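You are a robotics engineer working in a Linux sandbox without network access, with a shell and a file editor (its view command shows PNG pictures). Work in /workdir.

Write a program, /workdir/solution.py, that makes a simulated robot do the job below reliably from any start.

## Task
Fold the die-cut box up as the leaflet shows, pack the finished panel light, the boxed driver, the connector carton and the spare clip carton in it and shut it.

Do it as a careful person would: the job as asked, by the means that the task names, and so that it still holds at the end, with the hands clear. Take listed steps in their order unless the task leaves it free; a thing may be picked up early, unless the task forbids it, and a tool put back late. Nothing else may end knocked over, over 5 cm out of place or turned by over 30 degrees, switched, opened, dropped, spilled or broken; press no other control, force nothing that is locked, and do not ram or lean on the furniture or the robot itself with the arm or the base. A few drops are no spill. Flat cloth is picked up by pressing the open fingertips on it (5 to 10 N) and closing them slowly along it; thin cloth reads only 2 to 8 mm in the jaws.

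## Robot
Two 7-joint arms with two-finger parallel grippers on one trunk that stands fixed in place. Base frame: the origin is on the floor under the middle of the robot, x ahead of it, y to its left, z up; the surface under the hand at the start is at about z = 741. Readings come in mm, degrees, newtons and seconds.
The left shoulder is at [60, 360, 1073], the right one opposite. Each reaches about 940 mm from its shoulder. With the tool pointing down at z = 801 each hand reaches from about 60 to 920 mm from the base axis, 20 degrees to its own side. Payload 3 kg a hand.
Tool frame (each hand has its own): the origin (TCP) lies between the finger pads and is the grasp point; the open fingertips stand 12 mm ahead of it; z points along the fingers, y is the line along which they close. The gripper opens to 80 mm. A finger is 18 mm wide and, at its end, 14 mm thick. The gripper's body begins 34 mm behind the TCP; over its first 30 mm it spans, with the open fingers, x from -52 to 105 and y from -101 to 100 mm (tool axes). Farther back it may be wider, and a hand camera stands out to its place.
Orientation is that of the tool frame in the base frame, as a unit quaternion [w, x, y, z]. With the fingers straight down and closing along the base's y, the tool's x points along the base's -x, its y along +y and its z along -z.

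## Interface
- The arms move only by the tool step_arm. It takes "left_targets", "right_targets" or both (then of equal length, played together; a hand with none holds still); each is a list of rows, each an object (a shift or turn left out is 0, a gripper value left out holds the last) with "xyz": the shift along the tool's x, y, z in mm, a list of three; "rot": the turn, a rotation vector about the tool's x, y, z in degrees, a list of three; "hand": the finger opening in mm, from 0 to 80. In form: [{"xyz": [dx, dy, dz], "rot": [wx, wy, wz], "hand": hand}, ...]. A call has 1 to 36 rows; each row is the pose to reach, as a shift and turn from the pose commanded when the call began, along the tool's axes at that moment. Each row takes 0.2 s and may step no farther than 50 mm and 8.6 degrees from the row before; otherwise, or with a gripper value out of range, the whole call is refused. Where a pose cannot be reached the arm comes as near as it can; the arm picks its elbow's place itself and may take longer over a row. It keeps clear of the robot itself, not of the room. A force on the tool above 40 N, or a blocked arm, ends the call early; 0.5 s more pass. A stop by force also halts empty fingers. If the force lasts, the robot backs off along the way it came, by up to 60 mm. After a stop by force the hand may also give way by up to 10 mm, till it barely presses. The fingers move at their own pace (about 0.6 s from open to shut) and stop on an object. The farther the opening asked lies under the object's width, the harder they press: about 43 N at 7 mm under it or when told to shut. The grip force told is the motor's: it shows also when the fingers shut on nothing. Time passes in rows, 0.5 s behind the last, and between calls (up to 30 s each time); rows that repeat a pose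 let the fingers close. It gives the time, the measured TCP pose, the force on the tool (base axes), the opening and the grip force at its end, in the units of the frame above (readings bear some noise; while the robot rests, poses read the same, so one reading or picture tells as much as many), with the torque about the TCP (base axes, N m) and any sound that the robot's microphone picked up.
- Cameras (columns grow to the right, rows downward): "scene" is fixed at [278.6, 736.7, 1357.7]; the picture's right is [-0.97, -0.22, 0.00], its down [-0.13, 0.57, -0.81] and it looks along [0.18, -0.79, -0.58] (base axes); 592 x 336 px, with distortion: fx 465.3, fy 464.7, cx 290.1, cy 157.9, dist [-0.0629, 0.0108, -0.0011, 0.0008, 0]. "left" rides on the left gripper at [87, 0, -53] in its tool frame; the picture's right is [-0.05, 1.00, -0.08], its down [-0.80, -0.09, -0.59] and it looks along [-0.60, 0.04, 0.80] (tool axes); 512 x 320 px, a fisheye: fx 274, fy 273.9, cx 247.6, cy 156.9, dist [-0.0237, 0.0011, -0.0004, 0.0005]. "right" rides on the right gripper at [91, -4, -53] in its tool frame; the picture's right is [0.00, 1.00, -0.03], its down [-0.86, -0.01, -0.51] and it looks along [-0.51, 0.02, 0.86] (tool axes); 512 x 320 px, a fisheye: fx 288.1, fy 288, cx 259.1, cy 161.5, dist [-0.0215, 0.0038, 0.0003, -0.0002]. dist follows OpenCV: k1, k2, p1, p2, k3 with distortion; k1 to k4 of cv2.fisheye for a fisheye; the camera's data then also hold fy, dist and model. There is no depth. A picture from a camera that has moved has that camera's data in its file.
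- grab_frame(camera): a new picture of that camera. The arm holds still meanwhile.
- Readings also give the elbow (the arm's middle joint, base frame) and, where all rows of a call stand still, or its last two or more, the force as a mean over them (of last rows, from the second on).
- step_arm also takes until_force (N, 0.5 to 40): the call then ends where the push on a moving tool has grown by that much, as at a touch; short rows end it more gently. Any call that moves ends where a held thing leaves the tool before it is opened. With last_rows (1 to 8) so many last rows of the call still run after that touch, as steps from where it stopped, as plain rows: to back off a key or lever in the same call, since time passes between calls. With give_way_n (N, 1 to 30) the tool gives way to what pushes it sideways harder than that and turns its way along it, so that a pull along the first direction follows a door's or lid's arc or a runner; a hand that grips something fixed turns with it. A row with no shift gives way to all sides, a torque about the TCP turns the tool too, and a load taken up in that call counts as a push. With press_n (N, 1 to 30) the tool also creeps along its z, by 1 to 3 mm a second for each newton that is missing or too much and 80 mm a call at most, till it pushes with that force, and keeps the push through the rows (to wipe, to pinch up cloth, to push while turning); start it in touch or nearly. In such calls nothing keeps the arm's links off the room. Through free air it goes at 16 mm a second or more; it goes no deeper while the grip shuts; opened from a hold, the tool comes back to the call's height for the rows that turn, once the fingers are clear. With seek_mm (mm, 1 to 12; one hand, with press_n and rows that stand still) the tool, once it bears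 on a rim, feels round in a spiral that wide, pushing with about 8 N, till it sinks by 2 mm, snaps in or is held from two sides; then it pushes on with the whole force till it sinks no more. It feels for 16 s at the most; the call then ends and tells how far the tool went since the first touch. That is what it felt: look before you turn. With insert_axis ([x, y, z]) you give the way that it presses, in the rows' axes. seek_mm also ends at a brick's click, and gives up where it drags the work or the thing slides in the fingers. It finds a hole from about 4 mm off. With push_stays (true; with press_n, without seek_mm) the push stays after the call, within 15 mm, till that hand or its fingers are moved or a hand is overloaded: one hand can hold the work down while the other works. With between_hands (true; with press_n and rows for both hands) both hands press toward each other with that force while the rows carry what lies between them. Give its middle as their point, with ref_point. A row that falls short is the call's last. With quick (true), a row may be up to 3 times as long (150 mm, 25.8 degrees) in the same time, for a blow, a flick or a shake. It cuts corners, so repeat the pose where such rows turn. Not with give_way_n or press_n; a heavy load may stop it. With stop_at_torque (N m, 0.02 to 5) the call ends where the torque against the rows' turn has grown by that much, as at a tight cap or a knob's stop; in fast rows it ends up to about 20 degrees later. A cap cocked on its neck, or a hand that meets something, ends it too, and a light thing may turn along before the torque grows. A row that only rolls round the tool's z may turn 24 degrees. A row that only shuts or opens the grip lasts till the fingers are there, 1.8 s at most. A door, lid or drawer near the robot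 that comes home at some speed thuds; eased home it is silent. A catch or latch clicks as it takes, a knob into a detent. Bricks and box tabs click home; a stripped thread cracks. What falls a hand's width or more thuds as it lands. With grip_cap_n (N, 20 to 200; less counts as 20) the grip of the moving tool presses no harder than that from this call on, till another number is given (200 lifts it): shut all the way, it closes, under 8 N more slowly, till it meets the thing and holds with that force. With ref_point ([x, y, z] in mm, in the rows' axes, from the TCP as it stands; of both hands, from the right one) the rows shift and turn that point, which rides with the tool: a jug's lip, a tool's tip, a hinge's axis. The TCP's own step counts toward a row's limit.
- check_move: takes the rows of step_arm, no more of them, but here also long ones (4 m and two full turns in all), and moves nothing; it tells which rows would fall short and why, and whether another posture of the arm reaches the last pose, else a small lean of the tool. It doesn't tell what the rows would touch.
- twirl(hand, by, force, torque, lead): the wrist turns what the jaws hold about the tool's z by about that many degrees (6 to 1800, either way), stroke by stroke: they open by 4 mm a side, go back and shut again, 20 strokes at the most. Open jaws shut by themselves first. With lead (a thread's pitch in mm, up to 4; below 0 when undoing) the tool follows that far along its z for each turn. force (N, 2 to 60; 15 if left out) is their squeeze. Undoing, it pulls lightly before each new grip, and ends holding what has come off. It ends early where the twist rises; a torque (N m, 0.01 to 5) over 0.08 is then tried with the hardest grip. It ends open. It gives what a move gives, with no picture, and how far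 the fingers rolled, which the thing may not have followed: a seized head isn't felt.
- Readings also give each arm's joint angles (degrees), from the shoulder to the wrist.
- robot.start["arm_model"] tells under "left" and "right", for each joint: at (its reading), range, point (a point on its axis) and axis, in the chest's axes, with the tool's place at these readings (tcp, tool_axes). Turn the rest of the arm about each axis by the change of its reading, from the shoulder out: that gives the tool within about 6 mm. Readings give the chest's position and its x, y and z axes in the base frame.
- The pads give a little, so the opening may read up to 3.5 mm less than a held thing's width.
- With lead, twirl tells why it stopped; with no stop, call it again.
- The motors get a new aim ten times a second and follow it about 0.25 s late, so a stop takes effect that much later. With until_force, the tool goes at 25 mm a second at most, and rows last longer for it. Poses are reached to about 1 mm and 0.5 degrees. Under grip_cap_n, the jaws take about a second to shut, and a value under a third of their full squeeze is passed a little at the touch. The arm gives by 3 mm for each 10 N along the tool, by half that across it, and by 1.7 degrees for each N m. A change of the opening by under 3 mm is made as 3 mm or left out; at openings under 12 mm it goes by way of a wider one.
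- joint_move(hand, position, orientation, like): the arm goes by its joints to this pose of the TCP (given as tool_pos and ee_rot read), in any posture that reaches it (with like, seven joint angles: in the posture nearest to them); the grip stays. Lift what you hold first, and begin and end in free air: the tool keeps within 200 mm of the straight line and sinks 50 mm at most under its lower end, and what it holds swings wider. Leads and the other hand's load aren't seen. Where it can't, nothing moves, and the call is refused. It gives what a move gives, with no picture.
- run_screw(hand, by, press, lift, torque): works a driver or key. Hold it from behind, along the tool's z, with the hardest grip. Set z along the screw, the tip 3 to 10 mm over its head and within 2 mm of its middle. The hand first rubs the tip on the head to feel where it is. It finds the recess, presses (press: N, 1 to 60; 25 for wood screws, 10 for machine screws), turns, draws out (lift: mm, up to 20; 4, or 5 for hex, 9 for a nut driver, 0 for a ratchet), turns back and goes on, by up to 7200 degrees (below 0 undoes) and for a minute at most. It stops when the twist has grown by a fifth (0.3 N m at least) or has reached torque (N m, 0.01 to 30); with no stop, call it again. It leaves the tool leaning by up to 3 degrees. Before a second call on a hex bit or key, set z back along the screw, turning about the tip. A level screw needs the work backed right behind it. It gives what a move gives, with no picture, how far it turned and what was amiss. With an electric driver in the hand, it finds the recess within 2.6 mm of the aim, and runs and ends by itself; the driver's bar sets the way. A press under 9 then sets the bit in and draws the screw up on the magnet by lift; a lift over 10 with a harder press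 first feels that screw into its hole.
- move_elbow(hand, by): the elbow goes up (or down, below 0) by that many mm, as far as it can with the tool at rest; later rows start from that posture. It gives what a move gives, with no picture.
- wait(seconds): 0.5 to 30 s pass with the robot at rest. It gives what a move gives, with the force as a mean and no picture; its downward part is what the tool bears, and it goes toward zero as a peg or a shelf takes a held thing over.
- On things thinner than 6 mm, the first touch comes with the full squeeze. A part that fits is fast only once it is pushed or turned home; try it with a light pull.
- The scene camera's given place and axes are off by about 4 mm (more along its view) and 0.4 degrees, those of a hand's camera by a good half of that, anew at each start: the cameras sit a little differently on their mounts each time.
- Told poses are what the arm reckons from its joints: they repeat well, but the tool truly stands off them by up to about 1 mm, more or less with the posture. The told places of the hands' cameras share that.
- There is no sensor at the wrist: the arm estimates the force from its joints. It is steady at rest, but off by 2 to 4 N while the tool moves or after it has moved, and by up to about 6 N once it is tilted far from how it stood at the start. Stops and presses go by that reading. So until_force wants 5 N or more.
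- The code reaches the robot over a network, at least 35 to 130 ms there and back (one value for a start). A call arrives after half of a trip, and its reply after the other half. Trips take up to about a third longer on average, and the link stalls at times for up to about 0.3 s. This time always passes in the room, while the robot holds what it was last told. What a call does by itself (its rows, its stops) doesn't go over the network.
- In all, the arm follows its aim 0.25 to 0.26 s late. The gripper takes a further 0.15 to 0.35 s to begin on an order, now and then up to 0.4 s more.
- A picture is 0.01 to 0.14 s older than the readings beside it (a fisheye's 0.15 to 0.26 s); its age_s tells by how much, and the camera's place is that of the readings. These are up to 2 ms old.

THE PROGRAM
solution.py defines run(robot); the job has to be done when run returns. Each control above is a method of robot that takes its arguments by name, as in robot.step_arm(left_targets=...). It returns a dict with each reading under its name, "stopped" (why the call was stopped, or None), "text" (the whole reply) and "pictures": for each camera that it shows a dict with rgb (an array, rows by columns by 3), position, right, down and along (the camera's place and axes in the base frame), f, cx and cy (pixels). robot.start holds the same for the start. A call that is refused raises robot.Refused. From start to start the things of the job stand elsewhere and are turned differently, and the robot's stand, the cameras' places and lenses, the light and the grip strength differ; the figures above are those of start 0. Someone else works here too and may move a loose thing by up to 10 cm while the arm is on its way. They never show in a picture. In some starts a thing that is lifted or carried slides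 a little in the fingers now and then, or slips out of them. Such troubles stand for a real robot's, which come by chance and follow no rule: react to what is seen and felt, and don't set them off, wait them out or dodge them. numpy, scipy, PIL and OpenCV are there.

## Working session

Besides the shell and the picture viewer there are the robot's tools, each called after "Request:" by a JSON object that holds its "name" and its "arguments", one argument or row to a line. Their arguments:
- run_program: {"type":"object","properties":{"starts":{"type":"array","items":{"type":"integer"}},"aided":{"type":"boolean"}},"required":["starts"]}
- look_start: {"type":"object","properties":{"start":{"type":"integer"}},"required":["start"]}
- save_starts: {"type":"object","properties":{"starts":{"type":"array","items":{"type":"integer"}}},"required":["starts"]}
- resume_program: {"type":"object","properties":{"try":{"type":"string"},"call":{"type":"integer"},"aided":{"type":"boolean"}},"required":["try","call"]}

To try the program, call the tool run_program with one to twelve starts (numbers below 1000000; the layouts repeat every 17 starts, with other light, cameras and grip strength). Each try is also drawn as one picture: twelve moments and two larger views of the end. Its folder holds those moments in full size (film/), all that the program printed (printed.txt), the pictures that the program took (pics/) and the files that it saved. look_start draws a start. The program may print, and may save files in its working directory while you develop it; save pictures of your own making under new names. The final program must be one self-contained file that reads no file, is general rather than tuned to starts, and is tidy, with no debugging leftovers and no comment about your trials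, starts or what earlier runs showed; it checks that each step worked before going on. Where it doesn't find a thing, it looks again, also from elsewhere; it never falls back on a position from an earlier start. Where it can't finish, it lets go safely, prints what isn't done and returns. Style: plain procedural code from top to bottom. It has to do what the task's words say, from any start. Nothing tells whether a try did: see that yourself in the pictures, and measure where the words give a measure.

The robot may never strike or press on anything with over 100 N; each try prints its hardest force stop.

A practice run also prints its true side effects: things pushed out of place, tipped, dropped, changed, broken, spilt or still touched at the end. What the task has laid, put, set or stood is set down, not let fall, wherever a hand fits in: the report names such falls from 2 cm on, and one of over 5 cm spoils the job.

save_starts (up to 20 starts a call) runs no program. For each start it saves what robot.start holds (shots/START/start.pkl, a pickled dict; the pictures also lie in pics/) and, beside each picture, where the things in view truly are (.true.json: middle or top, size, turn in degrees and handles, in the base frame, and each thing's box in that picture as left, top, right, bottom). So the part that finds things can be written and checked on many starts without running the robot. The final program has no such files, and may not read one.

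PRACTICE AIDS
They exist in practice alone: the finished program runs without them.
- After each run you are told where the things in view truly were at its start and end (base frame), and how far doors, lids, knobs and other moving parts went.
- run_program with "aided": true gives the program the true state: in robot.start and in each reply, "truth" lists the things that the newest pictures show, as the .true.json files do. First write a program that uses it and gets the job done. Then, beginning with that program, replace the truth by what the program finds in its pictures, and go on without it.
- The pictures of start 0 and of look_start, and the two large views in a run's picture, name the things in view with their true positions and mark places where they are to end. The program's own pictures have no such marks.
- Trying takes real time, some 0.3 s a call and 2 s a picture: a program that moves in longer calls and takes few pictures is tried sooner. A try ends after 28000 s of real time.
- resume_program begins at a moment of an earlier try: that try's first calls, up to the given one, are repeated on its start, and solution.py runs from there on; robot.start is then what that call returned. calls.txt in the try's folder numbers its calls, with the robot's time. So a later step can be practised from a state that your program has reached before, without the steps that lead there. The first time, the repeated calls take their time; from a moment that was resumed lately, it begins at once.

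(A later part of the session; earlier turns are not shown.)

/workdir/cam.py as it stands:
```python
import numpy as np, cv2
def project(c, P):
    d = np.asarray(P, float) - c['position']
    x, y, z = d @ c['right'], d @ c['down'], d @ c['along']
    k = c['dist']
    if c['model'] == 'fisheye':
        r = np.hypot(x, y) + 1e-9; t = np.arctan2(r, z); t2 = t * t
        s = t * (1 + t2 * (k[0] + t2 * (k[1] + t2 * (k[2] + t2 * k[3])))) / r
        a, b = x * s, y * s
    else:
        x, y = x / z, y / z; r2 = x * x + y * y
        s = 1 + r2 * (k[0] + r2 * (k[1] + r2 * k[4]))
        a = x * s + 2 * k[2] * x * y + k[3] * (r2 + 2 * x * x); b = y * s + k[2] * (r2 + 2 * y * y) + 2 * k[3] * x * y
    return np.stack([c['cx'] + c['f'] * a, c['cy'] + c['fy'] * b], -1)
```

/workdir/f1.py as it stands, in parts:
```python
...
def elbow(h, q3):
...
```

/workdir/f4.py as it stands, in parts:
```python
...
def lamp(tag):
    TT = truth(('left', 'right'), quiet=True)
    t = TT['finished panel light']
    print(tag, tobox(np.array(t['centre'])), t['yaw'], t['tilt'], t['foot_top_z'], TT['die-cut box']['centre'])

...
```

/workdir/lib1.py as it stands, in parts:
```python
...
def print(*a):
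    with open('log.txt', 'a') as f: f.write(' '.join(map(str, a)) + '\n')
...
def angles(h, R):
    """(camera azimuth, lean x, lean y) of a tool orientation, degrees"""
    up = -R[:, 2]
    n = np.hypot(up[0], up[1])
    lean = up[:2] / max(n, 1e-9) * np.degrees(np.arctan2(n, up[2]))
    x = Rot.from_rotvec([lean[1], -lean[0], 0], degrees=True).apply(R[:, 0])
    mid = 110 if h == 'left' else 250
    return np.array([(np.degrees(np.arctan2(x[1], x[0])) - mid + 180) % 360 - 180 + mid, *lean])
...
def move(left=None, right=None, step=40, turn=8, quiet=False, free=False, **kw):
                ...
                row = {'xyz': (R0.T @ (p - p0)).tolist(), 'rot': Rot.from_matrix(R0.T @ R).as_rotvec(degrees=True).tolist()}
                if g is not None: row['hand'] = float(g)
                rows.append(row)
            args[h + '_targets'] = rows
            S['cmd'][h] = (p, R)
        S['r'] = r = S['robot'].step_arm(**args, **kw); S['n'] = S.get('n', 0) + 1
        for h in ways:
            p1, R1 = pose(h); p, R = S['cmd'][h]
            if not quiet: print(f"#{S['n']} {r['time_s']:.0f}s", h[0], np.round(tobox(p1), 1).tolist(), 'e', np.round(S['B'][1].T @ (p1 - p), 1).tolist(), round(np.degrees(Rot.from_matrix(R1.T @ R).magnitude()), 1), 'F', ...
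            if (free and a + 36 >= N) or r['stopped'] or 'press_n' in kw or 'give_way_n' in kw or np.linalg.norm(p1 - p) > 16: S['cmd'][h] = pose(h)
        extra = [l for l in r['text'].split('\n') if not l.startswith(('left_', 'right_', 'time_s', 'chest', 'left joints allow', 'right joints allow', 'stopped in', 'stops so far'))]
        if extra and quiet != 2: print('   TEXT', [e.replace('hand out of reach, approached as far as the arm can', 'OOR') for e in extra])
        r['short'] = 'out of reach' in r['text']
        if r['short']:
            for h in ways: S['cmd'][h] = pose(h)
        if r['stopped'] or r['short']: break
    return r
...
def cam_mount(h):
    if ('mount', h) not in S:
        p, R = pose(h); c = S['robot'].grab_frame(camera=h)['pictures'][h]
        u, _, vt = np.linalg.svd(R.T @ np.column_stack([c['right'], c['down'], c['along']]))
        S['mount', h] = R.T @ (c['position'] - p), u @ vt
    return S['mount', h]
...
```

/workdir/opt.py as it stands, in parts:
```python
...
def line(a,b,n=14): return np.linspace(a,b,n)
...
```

View /workdir/v/a.png

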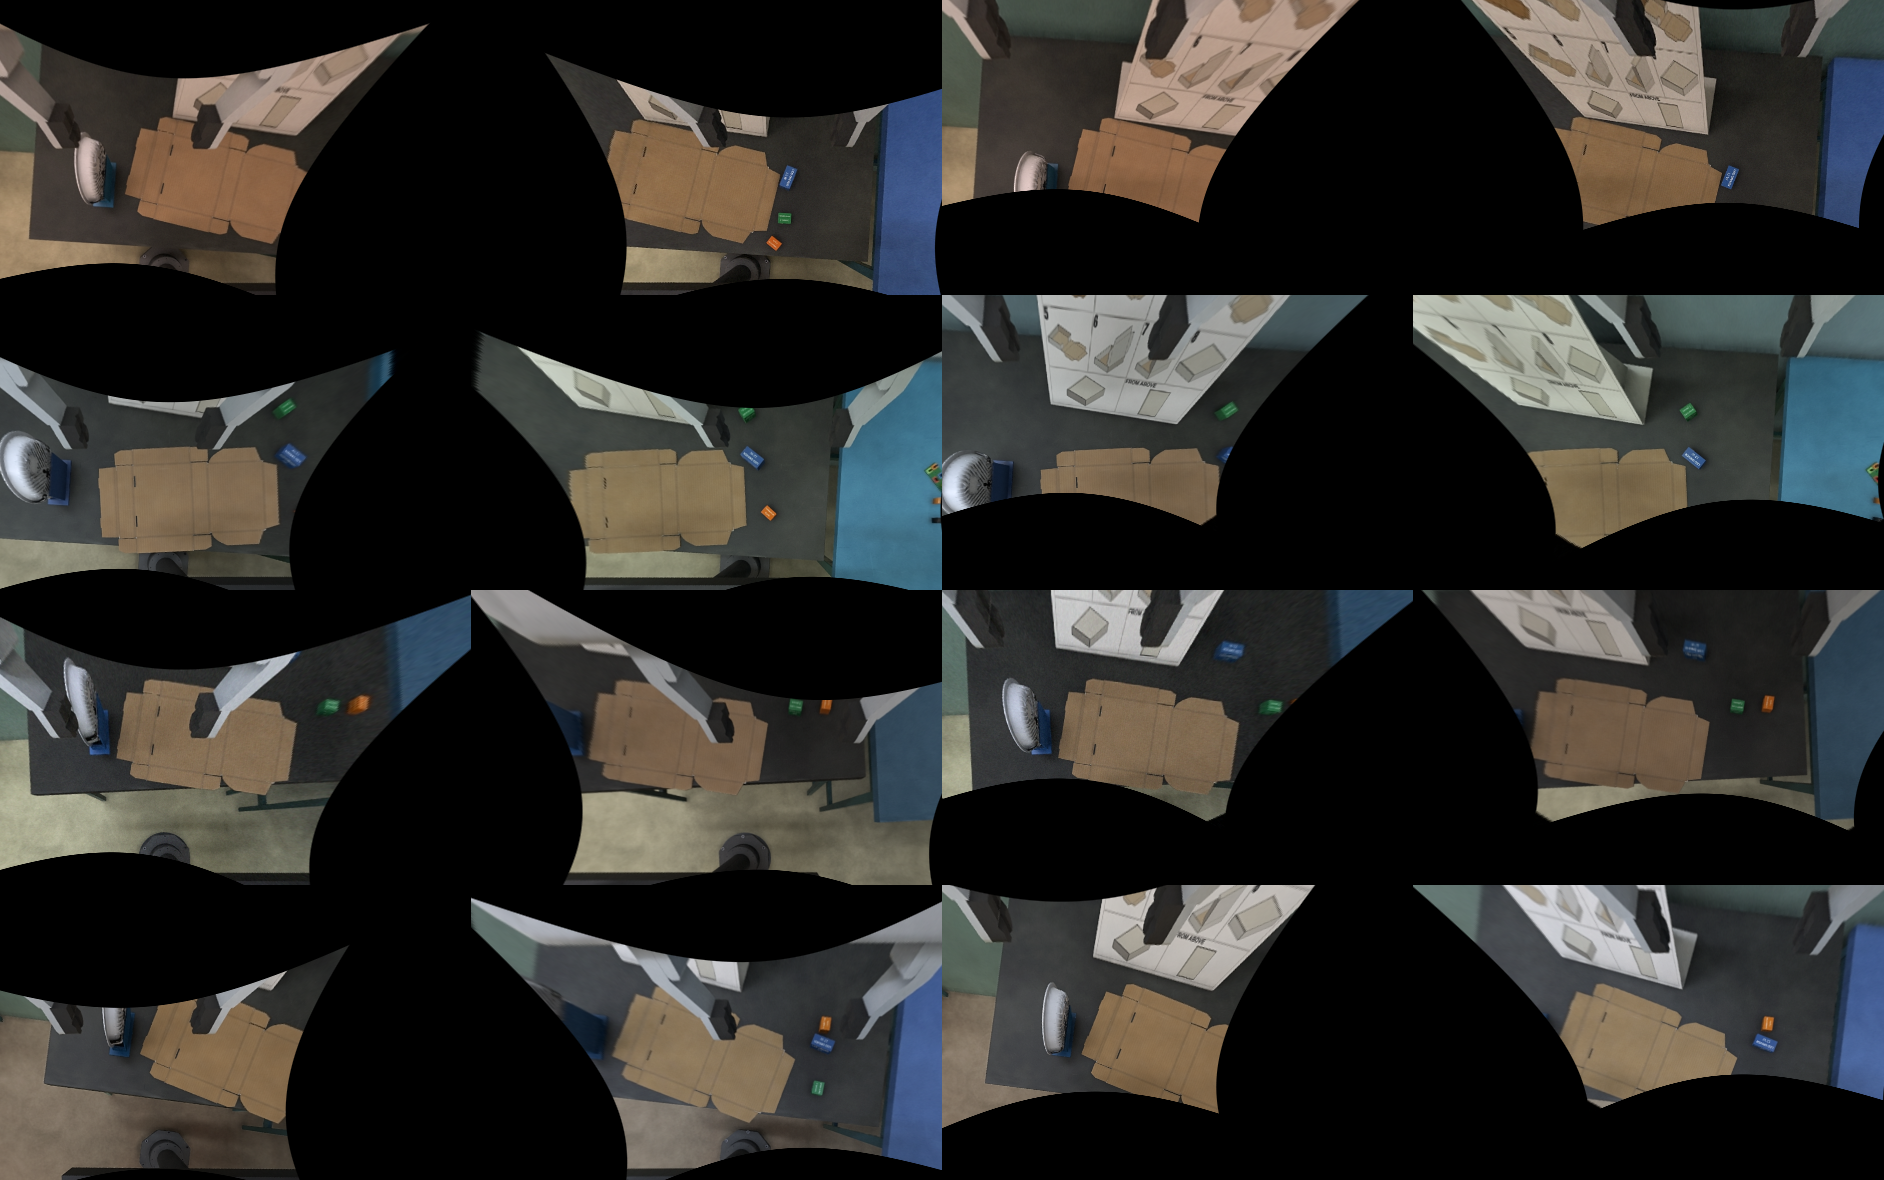

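```bash
cd /workdir && cat > t3.py <<'EOF'
import pickle,numpy as np,cv2,sys,json,glob
from cam import project
acc=[]
U,V=np.meshgrid(np.arange(190,-190,-.33),np.arange(225,-395,-.33),indexing='ij')
for i in (2,):
    for c in pickle.load(open(f'runs/068_start{i}/survey.pkl','rb'))[:1]:
        b=[t for t in c['truth'] if t['name']=='die-cut box'][0]
        a=np.radians(b['yaw']-180)
        P=np.dstack([b['centre'][0]+U*np.cos(a)-V*np.sin(a),b['centre'][1]+U*np.sin(a)+V*np.cos(a),np.full(U.shape,b['foot_top_z'][1])])
        uv=project(c,P).astype(np.float32)
        im=cv2.remap(c['rgb'],uv[...,0],uv[...,1],cv2.INTER_CUBIC)
for u in (-120,-110,110,120): cv2.line(im,(0,int((190-u)/.33)),(3000,int((190-u)/.33)),(0,255,255),1)
cv2.imwrite('v/a.png',im[...,::-1])
EOF
python t3.py
```

```text
(no output)
```

View /workdir/v/a.png

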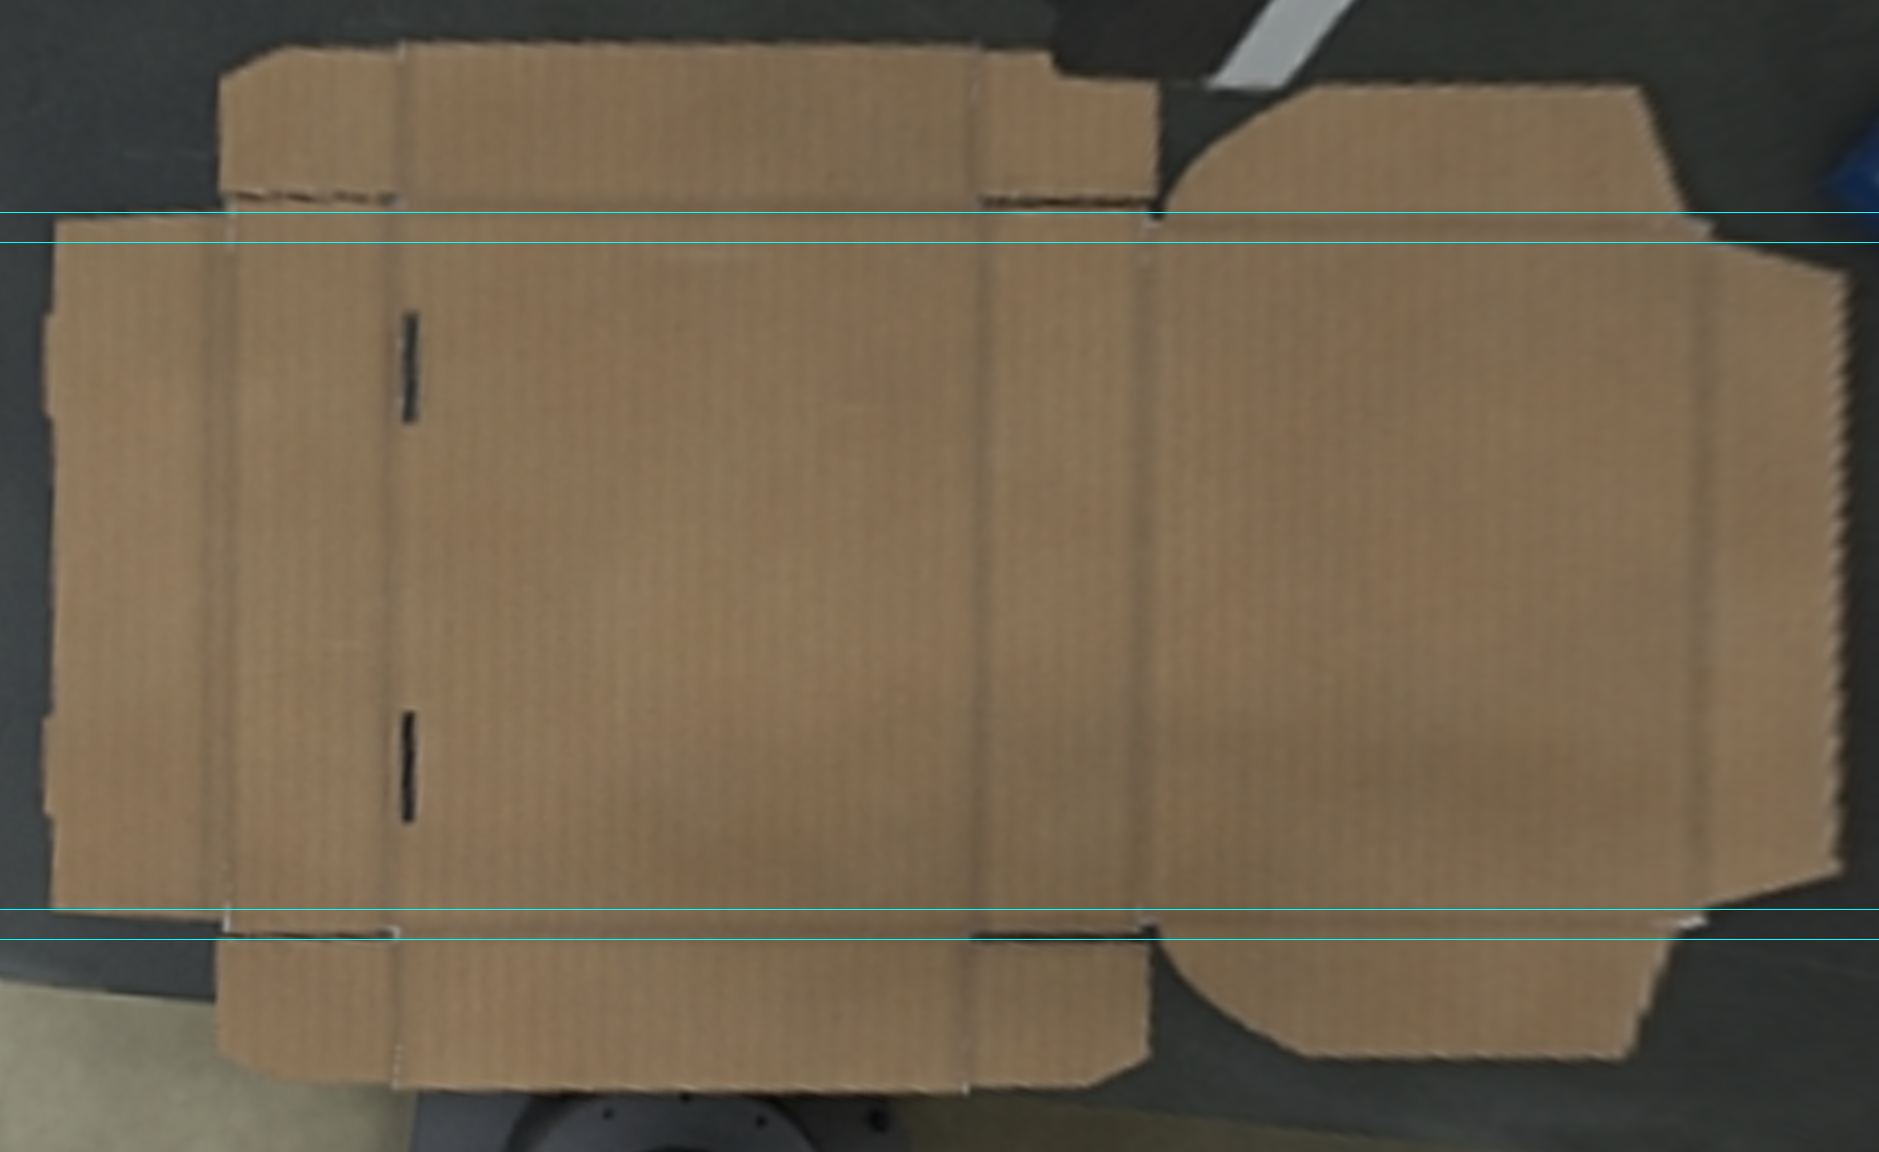

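```bash
cd /workdir && mkdir -p old && cp lib1.py f?.py m_*.py old/
cat > s1.py <<'EOF'
"""Fold the die-cut box, pack the panel light and its three cartons in it, and shut it.

Box frame (mm): the origin is on the table under the middle of the box's floor, u runs across the
box away from the robot, v runs from the lid toward the front wall, and z is up.
A pose is (position, rotation matrix), with the finger opening as an optional third part.
"""
from types import SimpleNamespace

import cv2
import numpy as np
from scipy import ndimage
from scipy.spatial.transform import Rotation

UP = np.array([0.0, 0.0, 1.0])
HANDS = ('left', 'right')
SIDE = {'left': 1, 'right': -1}
OTHER = {'left': 'right', 'right': 'left'}
TIP = 12.4      # how far the fingertips stand ahead of the TCP
FINGER = 14.0   # thickness of a fingertip

job = SimpleNamespace()


class Stuck(Exception):
    """A step of the job did not work."""


# ---------------------------------------------------------------- geometry

def norm(vector):
    return np.linalg.norm(vector, axis=-1)


def heading(degrees):
    return np.array([np.cos(np.radians(degrees)), np.sin(np.radians(degrees))])


def bearing(vector):
    return np.degrees(np.arctan2(vector[1], vector[0]))


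def spin(axis, degrees):
    return cv2.Rodrigues(np.asarray(axis, float) / norm(axis) * np.radians(degrees))[0]


def orient(azimuth, lean_x=0, lean_y=0):
    """The tool pointing down, its camera toward the azimuth, its wrist leaning toward x and y."""
    lean = Rotation.from_rotvec([-lean_y, lean_x, 0], degrees=True).as_matrix()
    return lean @ spin(UP, azimuth) @ np.diag([1.0, -1.0, -1.0])


def orient_angles(hand, rotation):
    """The inverse of orient, with the azimuth in the range that this wrist can turn through."""
    wrist = -rotation[:, 2]
    lean = heading(bearing(wrist)) * bearing([wrist[2], norm(wrist[:2])])
    camera = Rotation.from_rotvec([lean[1], -lean[0], 0], degrees=True).apply(rotation[:, 0])
    lowest = -70 if hand == 'left' else 70
    return np.array([(bearing(camera) - lowest) % 360 + lowest, *lean])


def box_vector(u, v, z):
    return spin(UP, job.yaw) @ np.array([u, v, z], float)


def box_point(u, v, z):
    return job.origin + box_vector(u, v, z)


def box_orient(azimuth, lean_u=0, lean_v=0):
    return spin(UP, job.yaw) @ orient(azimuth, lean_u, lean_v)


def in_box(point):
    return (point - job.origin) @ spin(UP, job.yaw)


def shifted(pose, shift):
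    return (pose[0] + shift, *pose[1:])


def opened(pose, width):
    return pose[0], pose[1], width


# ---------------------------------------------------------------- moving the arms

def reading(hand, name):
    return np.array(job.reply[f'{hand}_{name}'], float)


def tool_pose(hand):
    return reading(hand, 'tool_pos'), Rotation.from_quat(np.roll(reading(hand, 'ee_rot'), -1)).as_matrix()


def rows_through(ways, step, turn):
    """Cut the ways of one or both hands into rows of at most step mm and turn degrees."""
    rows = {hand: [job.aim[hand]] for hand in ways}
    for goals in zip(*ways.values()):
        legs = [(hand, rows[hand][-1][0], orient_angles(hand, rows[hand][-1][1]), goal, orient_angles(hand, goal[1]))
                for hand, goal in zip(ways, goals)]
        need = max(max(norm(goal[0] - p) / step, norm(b - a) / turn) for _, p, a, goal, b in legs)
        count = max(1, int(np.ceil(need - 1e-6)))
        for hand, p, a, goal, b in legs:
            for t in np.arange(1, count + 1) / count:
                rows[hand].append((p + (goal[0] - p) * t, orient(*(a + (b - a) * t)), *goal[2:]))
    return {hand: poses[1:] for hand, poses in rows.items()}


def row_from(origin, pose):
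    row = {'xyz': ((pose[0] - origin[0]) @ origin[1]).tolist(),
           'rot': Rotation.from_matrix(origin[1].T @ pose[1]).as_rotvec(degrees=True).tolist()}
    if len(pose) > 2:
        row['hand'] = float(np.clip(pose[2], 0, 80))
    return row


def move(ways, step=40, turn=7.2, **options):
    """Play the ways of one or both hands. Returns whether a force stopped them."""
    rows = rows_through(ways, step, turn)
    for first in range(0, len(next(iter(rows.values()))), 36):
        for hand in ways:
            part = rows[hand][first:first + 36]
            options[f'{hand}_targets'] = [row_from(job.aim[hand], pose) for pose in part]
            job.aim[hand] = part[-1][:2]
        job.reply = job.robot.step_arm(**options)
        stopped, short = bool(job.reply['stopped']), 'out of reach' in job.reply['text']
        miss = max(norm(tool_pose(hand)[0] - job.aim[hand][0]) for hand in ways)
        if stopped or short or 'press_n' in options:
            job.aim.update({hand: tool_pose(hand) for hand in ways})
        if stopped:
            return True
        if short and miss > 6:
            raise Stuck('a hand cannot reach')
    return False


def go(hand, way, **options):
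    return move({hand: way}, **options)


def travel(hand, way, **options):
    """Move along a way that ends in free air."""
    if go(hand, way, **options):
        raise Stuck(f'the {hand} hand met something')
    job.aim[hand] = tool_pose(hand)


def feel(hand, pose):
    """Creep toward a pose until something is touched."""
    return go(hand, [pose], step=1.5, until_force=5)


def set_fingers(hand, width, **options):
    go(hand, [opened(job.aim[hand], width)] * 5, **options)
    return reading(hand, 'grip_width')


def arm_pose(hand, joints):
    """The tool's pose and the joints' points and axes at these joint angles."""
    model = job.arms[hand]
    rotation, shift = np.transpose(job.reply['chest axes']), np.array(job.reply['chest position'])
    points, axes = [], []
    for angle, zero, point, axis in zip(joints, model['at'], model['point'], model['axis']):
        points.append(rotation @ point + shift)
        axes.append(rotation @ axis)
        turn = spin(axes[-1], angle - zero)
        rotation, shift = turn @ rotation, turn @ (shift - points[-1]) + points[-1]
    tcp = rotation @ model['tcp'] + shift
    return tcp, rotation @ np.transpose(model['tool_axes']), np.array(points), np.array(axes)


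def arm_posture(hand, pose, elbow):
    """Joint angles that reach a pose with the arm upright and its third joint at elbow."""
    azimuth, *lean = orient_angles(hand, pose[1])
    toward = -SIDE[hand] * bearing(pose[0] - job.arms[hand]['point'][0])
    joints = np.array([toward, 25, 0, 115, 0, 40, SIDE[hand] * (azimuth - 180) + toward])
    for share in np.clip(np.linspace(-0.5, 1.5, 40), 0, 1):
        joints[2] = elbow * share
        tcp, rotation, points, axes = arm_pose(hand, joints)
        twist = Rotation.from_matrix(orient(azimuth, *np.multiply(lean, share)) @ rotation.T).as_rotvec()
        slopes = np.hstack([np.cross(axes, tcp - points), 300 * axes]).T
        slopes[:, 2] = 0
        change = slopes.T @ np.linalg.solve(slopes @ slopes.T + 200 * np.eye(6), np.r_[pose[0] - tcp, 300 * twist])
        joints += np.clip(np.degrees(change), -15, 15)
    return joints


def set_elbow(hand, elbow):
    """Undo the elbow's drift; a larger value swings it out, away from the other arm."""
    if abs(reading(hand, 'joint angles')[2] - elbow) > 12:
        position, rotation = job.aim[hand]
        quaternion = np.roll(Rotation.from_matrix(rotation).as_quat(), 1)
        try:
            job.reply = job.robot.joint_move(hand=hand, position=position.tolist(), orientation=quaternion.tolist(),
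                                             like=arm_posture(hand, job.aim[hand], elbow).tolist())
        except job.robot.Refused:
            return
        job.aim[hand] = tool_pose(hand)


def raised(pose, height):
    return shifted(pose, UP * max(0, job.origin[2] + height - pose[0][2]))


def way_out(hand, pose):
    """From a pose above the box out to the hand's own side, clear of the other arm and the lamp."""
    u, v, z = in_box(pose[0])
    side = SIDE[hand]
    low = min(135, in_box(job.rack)[1] - 150) if hand == 'left' else 135
    low = side * max(side * v + 15, low)
    return [(box_point(u, *place), *pose[1:]) for place in
            ((v + 15 * side, z), (low, z + 20), (low + 20 * side, max(z, 205)))]


def stand_aside(hand, v=230):
    """Take a hand to its own side, from where its camera overlooks the box."""
    job.aim[hand] = tool_pose(hand)
    if in_box(job.aim[hand][0])[2] < 200:
        above = raised(job.aim[hand], 105)
        way = way_out(hand, above)
        travel(hand, [above] + way[:2])
        set_elbow(hand, 5)
        travel(hand, way[2:])
    travel(hand, [(box_point(30, SIDE[hand] * v, 235), box_orient(180 - 90 * SIDE[hand]), 80)])


def hover(hand, pose, height=100, elbow=None):
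    """Bring a hand to a pose at the box, coming down on it from this height."""
    above = raised(pose, height)
    way = [raised(job.aim[hand], height)]
    if in_box(way[0][0])[2] > 200:
        way += way_out(hand, above)[:0:-1]
    travel(hand, way + [above])
    if elbow is not None:
        set_elbow(hand, elbow)
    travel(hand, [pose], step=25)


def touch_card(hand, u, v, rotation, elbow=None):
    """Set the shut fingers on flat card. Returns the force that was read just above it."""
    sink = min((rotation @ [x, y, TIP])[2] for x in (-9, 9) for y in (-FINGER, FINGER))
    hover(hand, (box_point(u, v, 12 - sink), rotation, 0), elbow=elbow)
    idle = reading(hand, 'ft_force')
    if not feel(hand, (box_point(u, v, -8 - sink), rotation)):
        raise Stuck('the card was not felt')
    return idle


def hold_down(hand, u, v, rotation, newtons, elbow):
    idle = touch_card(hand, u, v, rotation, elbow)
    job.hold = hand, newtons, idle, job.aim[hand]
    go(hand, [job.aim[hand]] * 10, press_n=float(newtons - idle @ rotation[:, 2]), push_stays=True)


def keep_holding():
    """Press again if the holding hand has eased off."""
    hand, newtons, idle, pose = job.hold
    if (reading(hand, 'ft_force') - idle)[2] < 0.6 * newtons:
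        job.aim[hand] = tool_pose(hand)
        go(hand, [shifted(pose, 5 * UP)], step=4)
        feel(hand, shifted(pose, -6 * UP))
        go(hand, [job.aim[hand]] * 10, press_n=float(newtons - idle @ pose[1][:, 2]), push_stays=True)

EOF
cat > s2.py <<'EOF'

# ---------------------------------------------------------------- cameras

def block(xs, ys, zs):
    return np.array([[x, y, z] for x in xs for y in ys for z in zs], float)


HAND_BLOCKS = [block((-32, 32), (-102, 102), (-32, -105)), block((-56, 108), (-26, 26), (-50, -100)),
               block((64, 108), (-26, 26), (-30, -60)), block((-55, 55), (-85, 85), (-105, -260))]


def project(view, points):
    """Where points show in a hand camera's fisheye picture."""
    x, y, z = np.moveaxis((points - view['eye']) @ view['axes'], -1, 0)
    radius = np.hypot(x, y) + 1e-9
    angle = np.minimum(np.arctan2(radius, z), 1.4)
    scale = angle * np.polyval([*view['dist'][::-1], 1], angle ** 2) / radius
    return np.stack([view['cx'] + view['f'] * x * scale, view['cy'] + view['fy'] * y * scale], -1)


def pick(image, pixels):
    """The image's values at these pixels; 0 outside it."""
    flat = pixels.reshape(-1, 2).astype(np.float32)
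    padded = np.vstack([flat, np.zeros((1000 - len(flat) % 1000, 2), np.float32)]).reshape(-1, 1000, 2)
    values = cv2.remap(image, padded, None, cv2.INTER_LINEAR).reshape(-1, *image.shape[2:])
    return values[:len(flat)].reshape(pixels.shape[:-1] + image.shape[2:])


def robot_free(view):
    """1 where the picture shows no part of the robot's hands and forearms, else 0."""
    mask = np.ones(view['rgb'].shape[:2], np.float32)
    for hand in HANDS:
        position, rotation = tool_pose(hand)
        half = reading(hand, 'grip_width') / 2
        finger = np.vstack([block((-11, 11), (half - 3, half + 16), (14,)),
                            block((-14, 14), (half - 3, half + 32), (-20, -36))])
        parts = [finger, finger * [1, -1, 1]] + HAND_BLOCKS[:1 if hand == view['hand'] else None]
        parts = [part @ rotation.T + position for part in parts]
        if hand != view['hand']:
            joints = arm_pose(hand, reading(hand, 'joint angles'))[2]
            parts.append(np.vstack([joint + block(*[(-75, 75)] * 3) for joint in joints[[3, 4, 6]]]))
        for part in parts:
            points = np.linspace(part[:, None], part[None], 7).reshape(-1, 3)
            rays = points - view['eye']
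            points = points[rays @ view['axes'][:, 2] > 0.2 * norm(rays)]
            if len(points):
                cv2.fillConvexPoly(mask, cv2.convexHull(project(view, points).astype(np.int32)), 0)
    mask[:2] = mask[-2:] = mask[:, :2] = mask[:, -2:] = 0
    return mask


def remounted(view, error):
    """The view with its camera shifted (mm) and turned (degrees) along its own axes."""
    turn = cv2.Rodrigues(np.radians(error[3:]))[0]
    return dict(view, eye=view['eye'] + view['axes'] @ error[:3], axes=view['axes'] @ turn)


def take_view(hand):
    job.reply = job.robot.wait(seconds=0.5)
    view = dict(job.robot.grab_frame(camera=hand)['pictures'][hand], hand=hand)
    view['eye'] = np.array(view['position'], float)
    view['axes'] = np.column_stack([view['right'], view['down'], view['along']])
    view['rgb'] = cv2.GaussianBlur(view['rgb'].astype(np.float32), (0, 0), 0.7)
    view['free'] = robot_free(view)
    return remounted(view, job.mount[hand])


# An outline is (pixels, inward normals, shade): points along the edges that a model shows in one
# view, and for each the change of colour (a unit vector) that is expected on stepping inward.

def edge_profiles(view, outline, reach):
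    """How strongly the expected edge shows at each offset along the normals."""
    pixels, normals, shade = outline
    offsets = np.arange(-reach - 1, reach + 1.1, 0.5)
    probes = pixels[:, None] + offsets[:, None] * normals[:, None]
    colours = pick(view['rgb'], probes)
    along = np.einsum('nkc,nc->nk', colours, shade)
    strength = (along[:, 2:] - along[:, :-2]) / (colours.mean((1, 2))[:, None] + 20)
    shown = (pick(view['free'], probes).min(1) > 0.99) & shade.any(1)
    return offsets[1:-1], strength * shown[:, None], shown


def edge_evidence(views, model, values, reach=1):
    """How many points of the model's outline lie on an edge, and how many are in view."""
    found = in_view = 0
    for view in views:
        _, strength, shown = edge_profiles(view, model(values, view), reach)
        found += np.tanh(np.maximum(strength.max(1), 0) ** 2 / 0.012).sum()
        in_view += shown.sum()
    return found, in_view


def fit_outline(views, model, guess, doubt, reaches=(10, 6, 3, 2)):
    """Adjust a model's values until its outline lies on the pictures' edges."""
    values, doubt = np.array(guess, float), np.array(doubt, float)
    for reach in reaches:
        slopes, gaps = [], []
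        for view in views:
            outline = model(values, view)
            offsets, strength, _ = edge_profiles(view, outline, reach)
            best = (strength * (1 - 0.5 * (offsets / offsets[-1]) ** 2))[:, 1:-1].argmax(1) + 1
            before, peak, after = (strength[np.arange(len(best)), best + k] for k in (-1, 0, 1))
            good = (peak > 0.06) & (2 * peak > before + after)
            between = np.clip((after - before) / np.maximum(2 * peak - before - after, 1e-6) / 4, -0.5, 0.5)
            moved = [model(values + 0.01 * unit, view)[0] - outline[0] for unit in np.eye(len(values))]
            slopes.append(np.einsum('knc,nc->nk', moved, outline[1])[good] / 0.01)
            gaps.append((offsets[best] + between)[good])
        slopes, gaps, change = np.vstack(slopes), np.concatenate(gaps), np.zeros(len(values))
        for width in np.geomspace(reach, 0.3 + reach / 10, 8):
            weighted = slopes.T / (1 + ((gaps - slopes @ change) / width) ** 2) ** 2
            change = np.linalg.solve(weighted @ slopes + np.diag(doubt ** -2),
                                     weighted @ gaps + (guess - values) / doubt ** 2)
        values += change
    return values


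def polygon_samples(corners, spacing):
    """Points along a flat polygon's edges, and for each a neighbour along the edge and one inside."""
    corners = np.array(corners, float)
    samples = []
    for a, b in zip(corners, np.roll(corners, -1, 0)):
        count = int(norm(b - a) // spacing)
        along = (b - a) / norm(b - a)
        inward = corners.mean(0) - a - along * ((corners.mean(0) - a) @ along)
        for t in (np.arange(count) + 0.5) / max(count, 1):
            samples.append(a + (b - a) * t + np.array([0 * along, along, inward / norm(inward)]))
    return np.array(samples)


def outline_of(view, samples, shade):
    here, along, inside = np.moveaxis(project(view, samples), 1, 0)
    normals = (along - here)[:, ::-1] * [1, -1] / (norm(along - here)[:, None] + 1e-9)
    normals *= np.sign(np.sum(normals * (inside - here), 1))[:, None]
    return here, normals, np.broadcast_to(shade, (len(here), 3))


# ---------------------------------------------------------------- the box's shape

def mirrored(half):
    return half + [(-u, v) for u, v in half[::-1]]


def die_cut():
    """The panels as name: (parent, point on the crease, direction away from the crease, corners)."""
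    panels = {
        'floor': (None, None, None, mirrored([(119.5, -97.5), (119.5, 97.5)])),
        'front': ('floor', (0, 97.5), (0, 1), mirrored([(120, 97.5), (120, 150.5)])),
        'ledge': ('front', (0, 150.5), (0, 1), mirrored([(116.5, 150.5), (116.5, 157.4)])),
        'inner': ('ledge', (0, 157.4), (0, 1), mirrored([(116.5, 157.4), (113.5, 209)])),
        'back': ('floor', (0, -97.5), (0, -1), mirrored([(119.5, -97.5), (119.5, -150.5)])),
        'lid': ('back', (0, -150.5), (0, -1), mirrored([(115, -150.5), (115, -335.7)])),
        'flap': ('lid', (0, -335.7), (0, -1), mirrored([(109, -335.7), (97, -380)]))}
    for s, side in ((1, 'far'), (-1, 'near')):
        wall = [(119.5, -94.3), (172.8, -94.3), (172.8, 94.3), (119.5, 94.3)]
        ear = [(122.5, 94.3), (171, 94.3), (171, 134), (160, 154), (122.5, 154)]
        wing = [(115, -154), (128, -161), (141, -177), (157.5, -207), (157.5, -313), (115, -330)]
        panels[f'{side} side'] = 'floor', (119.5 * s, 0), (s, 0), np.multiply(wall, (s, 1))
        panels[f'{side} wing'] = 'lid', (115 * s, 0), (s, 0), np.multiply(wing, (s, 1))
        for t, end in ((1, 'front'), (-1, 'back')):
            panels[f'{side} {end} ear'] = f'{side} side', (0, 94.3 * t), (0, t), np.multiply(ear, (s, t))
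    return panels


PANELS = die_cut()
PANEL_SAMPLES = {name: polygon_samples(panel[3], 8) for name, panel in PANELS.items()}
TABLE, BROWN, WHITE = range(3)
SHADES = np.zeros((3, 3, 3))
SHADES[BROWN, TABLE] = 0.85, 0.52, 0.05
SHADES[WHITE, TABLE] = 0.58, 0.58, 0.58
SHADES[WHITE, BROWN] = -0.1, 0.35, 0.93
SHADES[BROWN, WHITE] = 0.1, -0.35, -0.93


def panel_frames(origin, yaw, folds):
    """For each panel, the rotation and shift that take its flat (u, v, 0) to its middle plane."""
    frames = {'floor': (spin(UP, yaw), origin + 1.5 * UP)}
    for name, (parent, crease, away, _) in list(PANELS.items())[1:]:
        rotation, shift = frames[parent]
        turned = rotation @ spin([away[1], -away[0], 0], folds[name])
        frames[name] = turned, shift + (rotation - turned)[:, :2] @ crease
    return frames


def in_polygon(points, corners):
    corners = np.array(corners, float)
    edges = np.roll(corners, -1, 0) - corners
    sides = np.sum((points[..., None, :] - corners) * edges[:, ::-1] * [1, -1], -1)
    return (sides >= 0).all(-1) | (sides <= 0).all(-1)


def first_hits(eye, points, frames):
    """The colour and the number of the panel that the rays toward these points meet first."""
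    nearest, colour, panel = np.full(len(points), np.inf), np.full(len(points), TABLE), np.full(len(points), -1)
    for number, (name, (rotation, shift)) in enumerate(frames.items()):
        start, rays = (eye - shift) @ rotation, (points - eye) @ rotation
        for face in (1.5, -1.5):
            length = (face - start[2]) / (rays[:, 2] + 1e-9)
            hit = (0 < length) & (length < nearest)
            hit &= in_polygon(start[:2] + length[:, None] * rays[:, :2], PANELS[name][3])
            nearest[hit], colour[hit], panel[hit] = length[hit], BROWN if start[2] > 0 else WHITE, number
    return colour, panel


def box_outline(view, origin, yaw, folds):
    frames = panel_frames(origin, yaw, folds)
    samples, owners, facing = [], [], []
    for number, (name, (rotation, shift)) in enumerate(frames.items()):
        height = (view['eye'] - shift) @ rotation[:, 2]
        samples.append(PANEL_SAMPLES[name] @ rotation[:, :2].T + shift + 1.5 * np.sign(height) * rotation[:, 2])
        owners.append(np.full(len(samples[-1]), number))
        facing.append(abs(height) / norm(samples[-1][:, 0] - view['eye']))
    samples = np.vstack(samples)
    inward = samples[:, 2] - samples[:, 0]
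    colour, panel = first_hits(view['eye'], np.vstack([samples[:, 0] + 3 * inward, samples[:, 0] - 7 * inward]), frames)
    count = len(samples)
    shown = (panel[:count] == np.concatenate(owners)) & (np.concatenate(facing) > 0.12)
    return outline_of(view, samples, SHADES[colour[:count], colour[count:]] * shown[:, None])


def covered_by_box(points, origin, yaw):
    """Which points of the table lie under the flat blank."""
    flat = (points - origin[:2]) @ spin(UP, yaw)[:2, :2]
    return np.any([in_polygon(flat, panel[3]) for panel in PANELS.values()], 0)


# ---------------------------------------------------------------- surveying the table

CELL = 4.0
GRID = np.dstack(np.meshgrid(np.arange(200, 1200, CELL), np.arange(-900, 800, CELL), indexing='ij'))


def from_above(view, height):
    """The picture laid on a level plane over GRID, and where it covers that plane."""
    pixels = project(view, np.dstack([GRID, np.full(GRID.shape[:2], height)]))
    return pick(view['rgb'], pixels), pick(view['free'], pixels) > 0.99


def find_blank(views, height):
    """Search the table for the flat blank's outline. Returns its origin, its yaw and the share that fits."""
    slopes = np.zeros((2, *GRID.shape[:2]), np.float32)
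    for view in views:
        colours, seen = from_above(view, height)
        redness = np.log(colours[..., 0] + 10) - 0.5 * np.log(colours[..., 2] + 10)
        slope = np.array([ndimage.gaussian_filter(redness, 1.5, order) for order in ((1, 0), (0, 1))])
        slopes += slope / np.hypot(np.hypot(*slope), 0.06) * ndimage.binary_erosion(seen, iterations=5)
    samples = np.vstack(list(PANEL_SAMPLES.values()))
    inward = samples[:, 2] - samples[:, 0]
    outer = ~covered_by_box(samples[:, 0] - 7 * inward, np.zeros(2), 0)
    best = []
    for yaw in range(-80, 81, 2):
        turn = spin(UP, yaw)[:2, :2]
        cells = np.round(samples[outer, 0] @ turn.T / CELL).astype(int) + 100
        pattern = np.zeros((201, 201, 2), np.float32)
        pattern[tuple(cells.T)] = inward[outer] @ turn.T
        score = sum(cv2.filter2D(slopes[k], -1, pattern[..., k], borderType=cv2.BORDER_CONSTANT) for k in (0, 1))
        best.append((score.max(), *GRID.reshape(-1, 2)[score.argmax()], height, yaw))

    def model(values, view):
        return box_outline(view, values[:3], values[3], dict.fromkeys(PANELS, 0))
    values = fit_outline(views, model, max(best)[1:], (30, 30, 15, 5))
    found, in_view = edge_evidence(views, model, values, 2)
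    return values[:3], values[3], found / max(in_view, 150)


def against_table(view, height):
    """The view from above as (brightness, redness, blueness) relative to the bare table, and its cover."""
    colours, seen = from_above(view, height)
    logs = ndimage.gaussian_filter(np.log(colours + 12), (0.7, 0.7, 0))
    tones = np.dstack([logs.mean(2), logs[..., 0] - logs[..., 1], logs[..., 2] - logs[..., 1]])
    seen = ndimage.binary_erosion(seen, iterations=2)
    sample = seen & job.bare
    return tones - np.median(tones[sample if sample.sum() > 50 else seen], 0), seen


def map_table(views):
    """Find the bare table, its near edge and the leaflet that stands at its back."""
    blank = covered_by_box(GRID, job.origin, job.yaw)
    away = ndimage.distance_transform_edt(~blank) * CELL
    job.bare = (away > 15) & (away < 130) & (GRID[..., 0] > job.origin[0] - 100)
    dark, bright, looks = np.zeros((3, *blank.shape))
    for view in views:
        tones, seen = against_table(view, job.origin[2])
        looks += seen
        dark += seen & (tones[..., 0] < 0.4) & (norm(tones[..., 1:]) < 0.11)
        bright += seen & (tones[..., 0] > 0.5)
    bare = ndimage.binary_opening(ndimage.binary_closing(dark > 0), np.ones((7, 7)))
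    rim = bare[1:] & ~bare[:-1] & (np.roll(looks, 3, 0)[1:] > 0) & (away[1:] > 12)
    rim = GRID[1:][rim & (GRID[1:, :, 0] < job.origin[0])]
    lines = []
    for slope in np.arange(-0.3, 0.3, 0.005):
        counts, steps = np.histogram(rim[:, 0] - slope * rim[:, 1], np.arange(210, 700, 2))
        counts = np.convolve(counts, np.ones(5), 'same')
        lines.append((counts.max(), slope, steps[counts.argmax()]))
    count, *job.edge = max(lines)
    if count < 40:
        raise Stuck("the table's edge was not found")
    depth = GRID[..., 0] - np.polyval(job.edge, GRID[..., 1])
    patches = ndimage.label(bare & (depth > 0))[0]
    job.bare = np.isin(patches, patches[(away < 20) & (patches > 0)])
    tall = ndimage.binary_closing((bright > 0) & ~bare & (away > 8) & (depth > 330), iterations=2)
    job.leaflet = GRID[ndimage.binary_opening(tall, np.ones((9, 9)))]

EOF
cat > t4.py <<'EOF'
import pickle,sys,time
exec(open('s1.py').read()+open('s2.py').read())
def load(i):
    st=pickle.load(open(f'shots/{i}/start.pkl','rb'));job.arms=st['arm_model'];job.reply=dict(st)
    job.mount={h:np.zeros(6) for h in HANDS}
    V=pickle.load(open(f'runs/068_start{i}/survey.pkl','rb'));views=[];TT={}
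    for k,c in enumerate(V):
        for o in V[k//2*2:k//2*2+2]:
            h=o['hand'];job.reply[h+'_tool_pos']=o['pose'][0];job.reply[h+'_ee_rot']=np.roll(Rotation.from_matrix(o['pose'][1]).as_quat(),1)
            job.reply[h+'_joint angles']=arm_posture(h,o['pose'],0)
        job.robot=SimpleNamespace(wait=lambda seconds:job.reply,grab_frame=lambda camera:{'pictures':{camera:c}})
        views.append(take_view(c['hand']));TT.update({t['name']:t for t in c['truth']})
    return views,TT
if __name__=='__main__':
  ims=[]
  for i in range(8):
    views,TT=load(i);t0=time.time()
    job.origin,job.yaw,share=find_blank(views,741)
    b=TT['die-cut box'];t1=time.time()
    map_table(views)
    print(i,np.round(job.origin-[*b['centre'][:2],b['foot_top_z'][0]],1),round((job.yaw-b['yaw'])%360-180,1),round(share,2),np.round(job.edge,2),job.leaflet[:,0].min(),round(t1-t0,1),round(time.time()-t1,1))
    im=np.zeros(GRID.shape[:2]+(3,),np.uint8);im[job.bare]=120
    L=((job.leaflet-GRID[0,0])/CELL).astype(int);im[tuple(L.T)]=(0,0,255)
    im[abs(GRID[...,0]-np.polyval(job.edge,GRID[...,1]))<2]=(0,255,0)
    ims.append(im[::-1,::-1])
  cv2.imwrite('v/a.png',np.vstack([np.hstack(ims[k:k+4]) for k in (0,4)]))
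EOF
python t4.py
```

```text
0 [-0.1 -0.8 -1.1] 0.5 0.96 [7.00e-02 3.04e+02] 576.0 2.4 0.5
1 [-4.5  0.1 -2.9] -0.2 0.97 [6.00e-02 3.26e+02] 612.0 2.4 0.5
2 [ 2.8 -2.4 -0.3] -0.1 0.92 [8.00e-02 2.84e+02] 720.0 2.3 0.5
3 [-1.8 -2.3 -0.8] -0.1 0.89 [-5.0e-02  4.8e+02] 776.0 2.4 0.4
4 [-1.  -5.2  1.2] 0.0 0.96 [1.10e-01 4.38e+02] 820.0 2.4 0.5
5 [-3.  -3.4 -2.9] -0.5 0.96 [1.2e-01 4.1e+02] 640.0 2.4 0.5
6 [-0.9  0.4 -2. ] 0.1 0.94 [-2.00e-02  4.48e+02] 764.0 2.5 0.5
7 [-4.6  0.4  0.3] 0.7 0.97 [-1.00e-01  3.76e+02] 628.0 2.5 0.5
```

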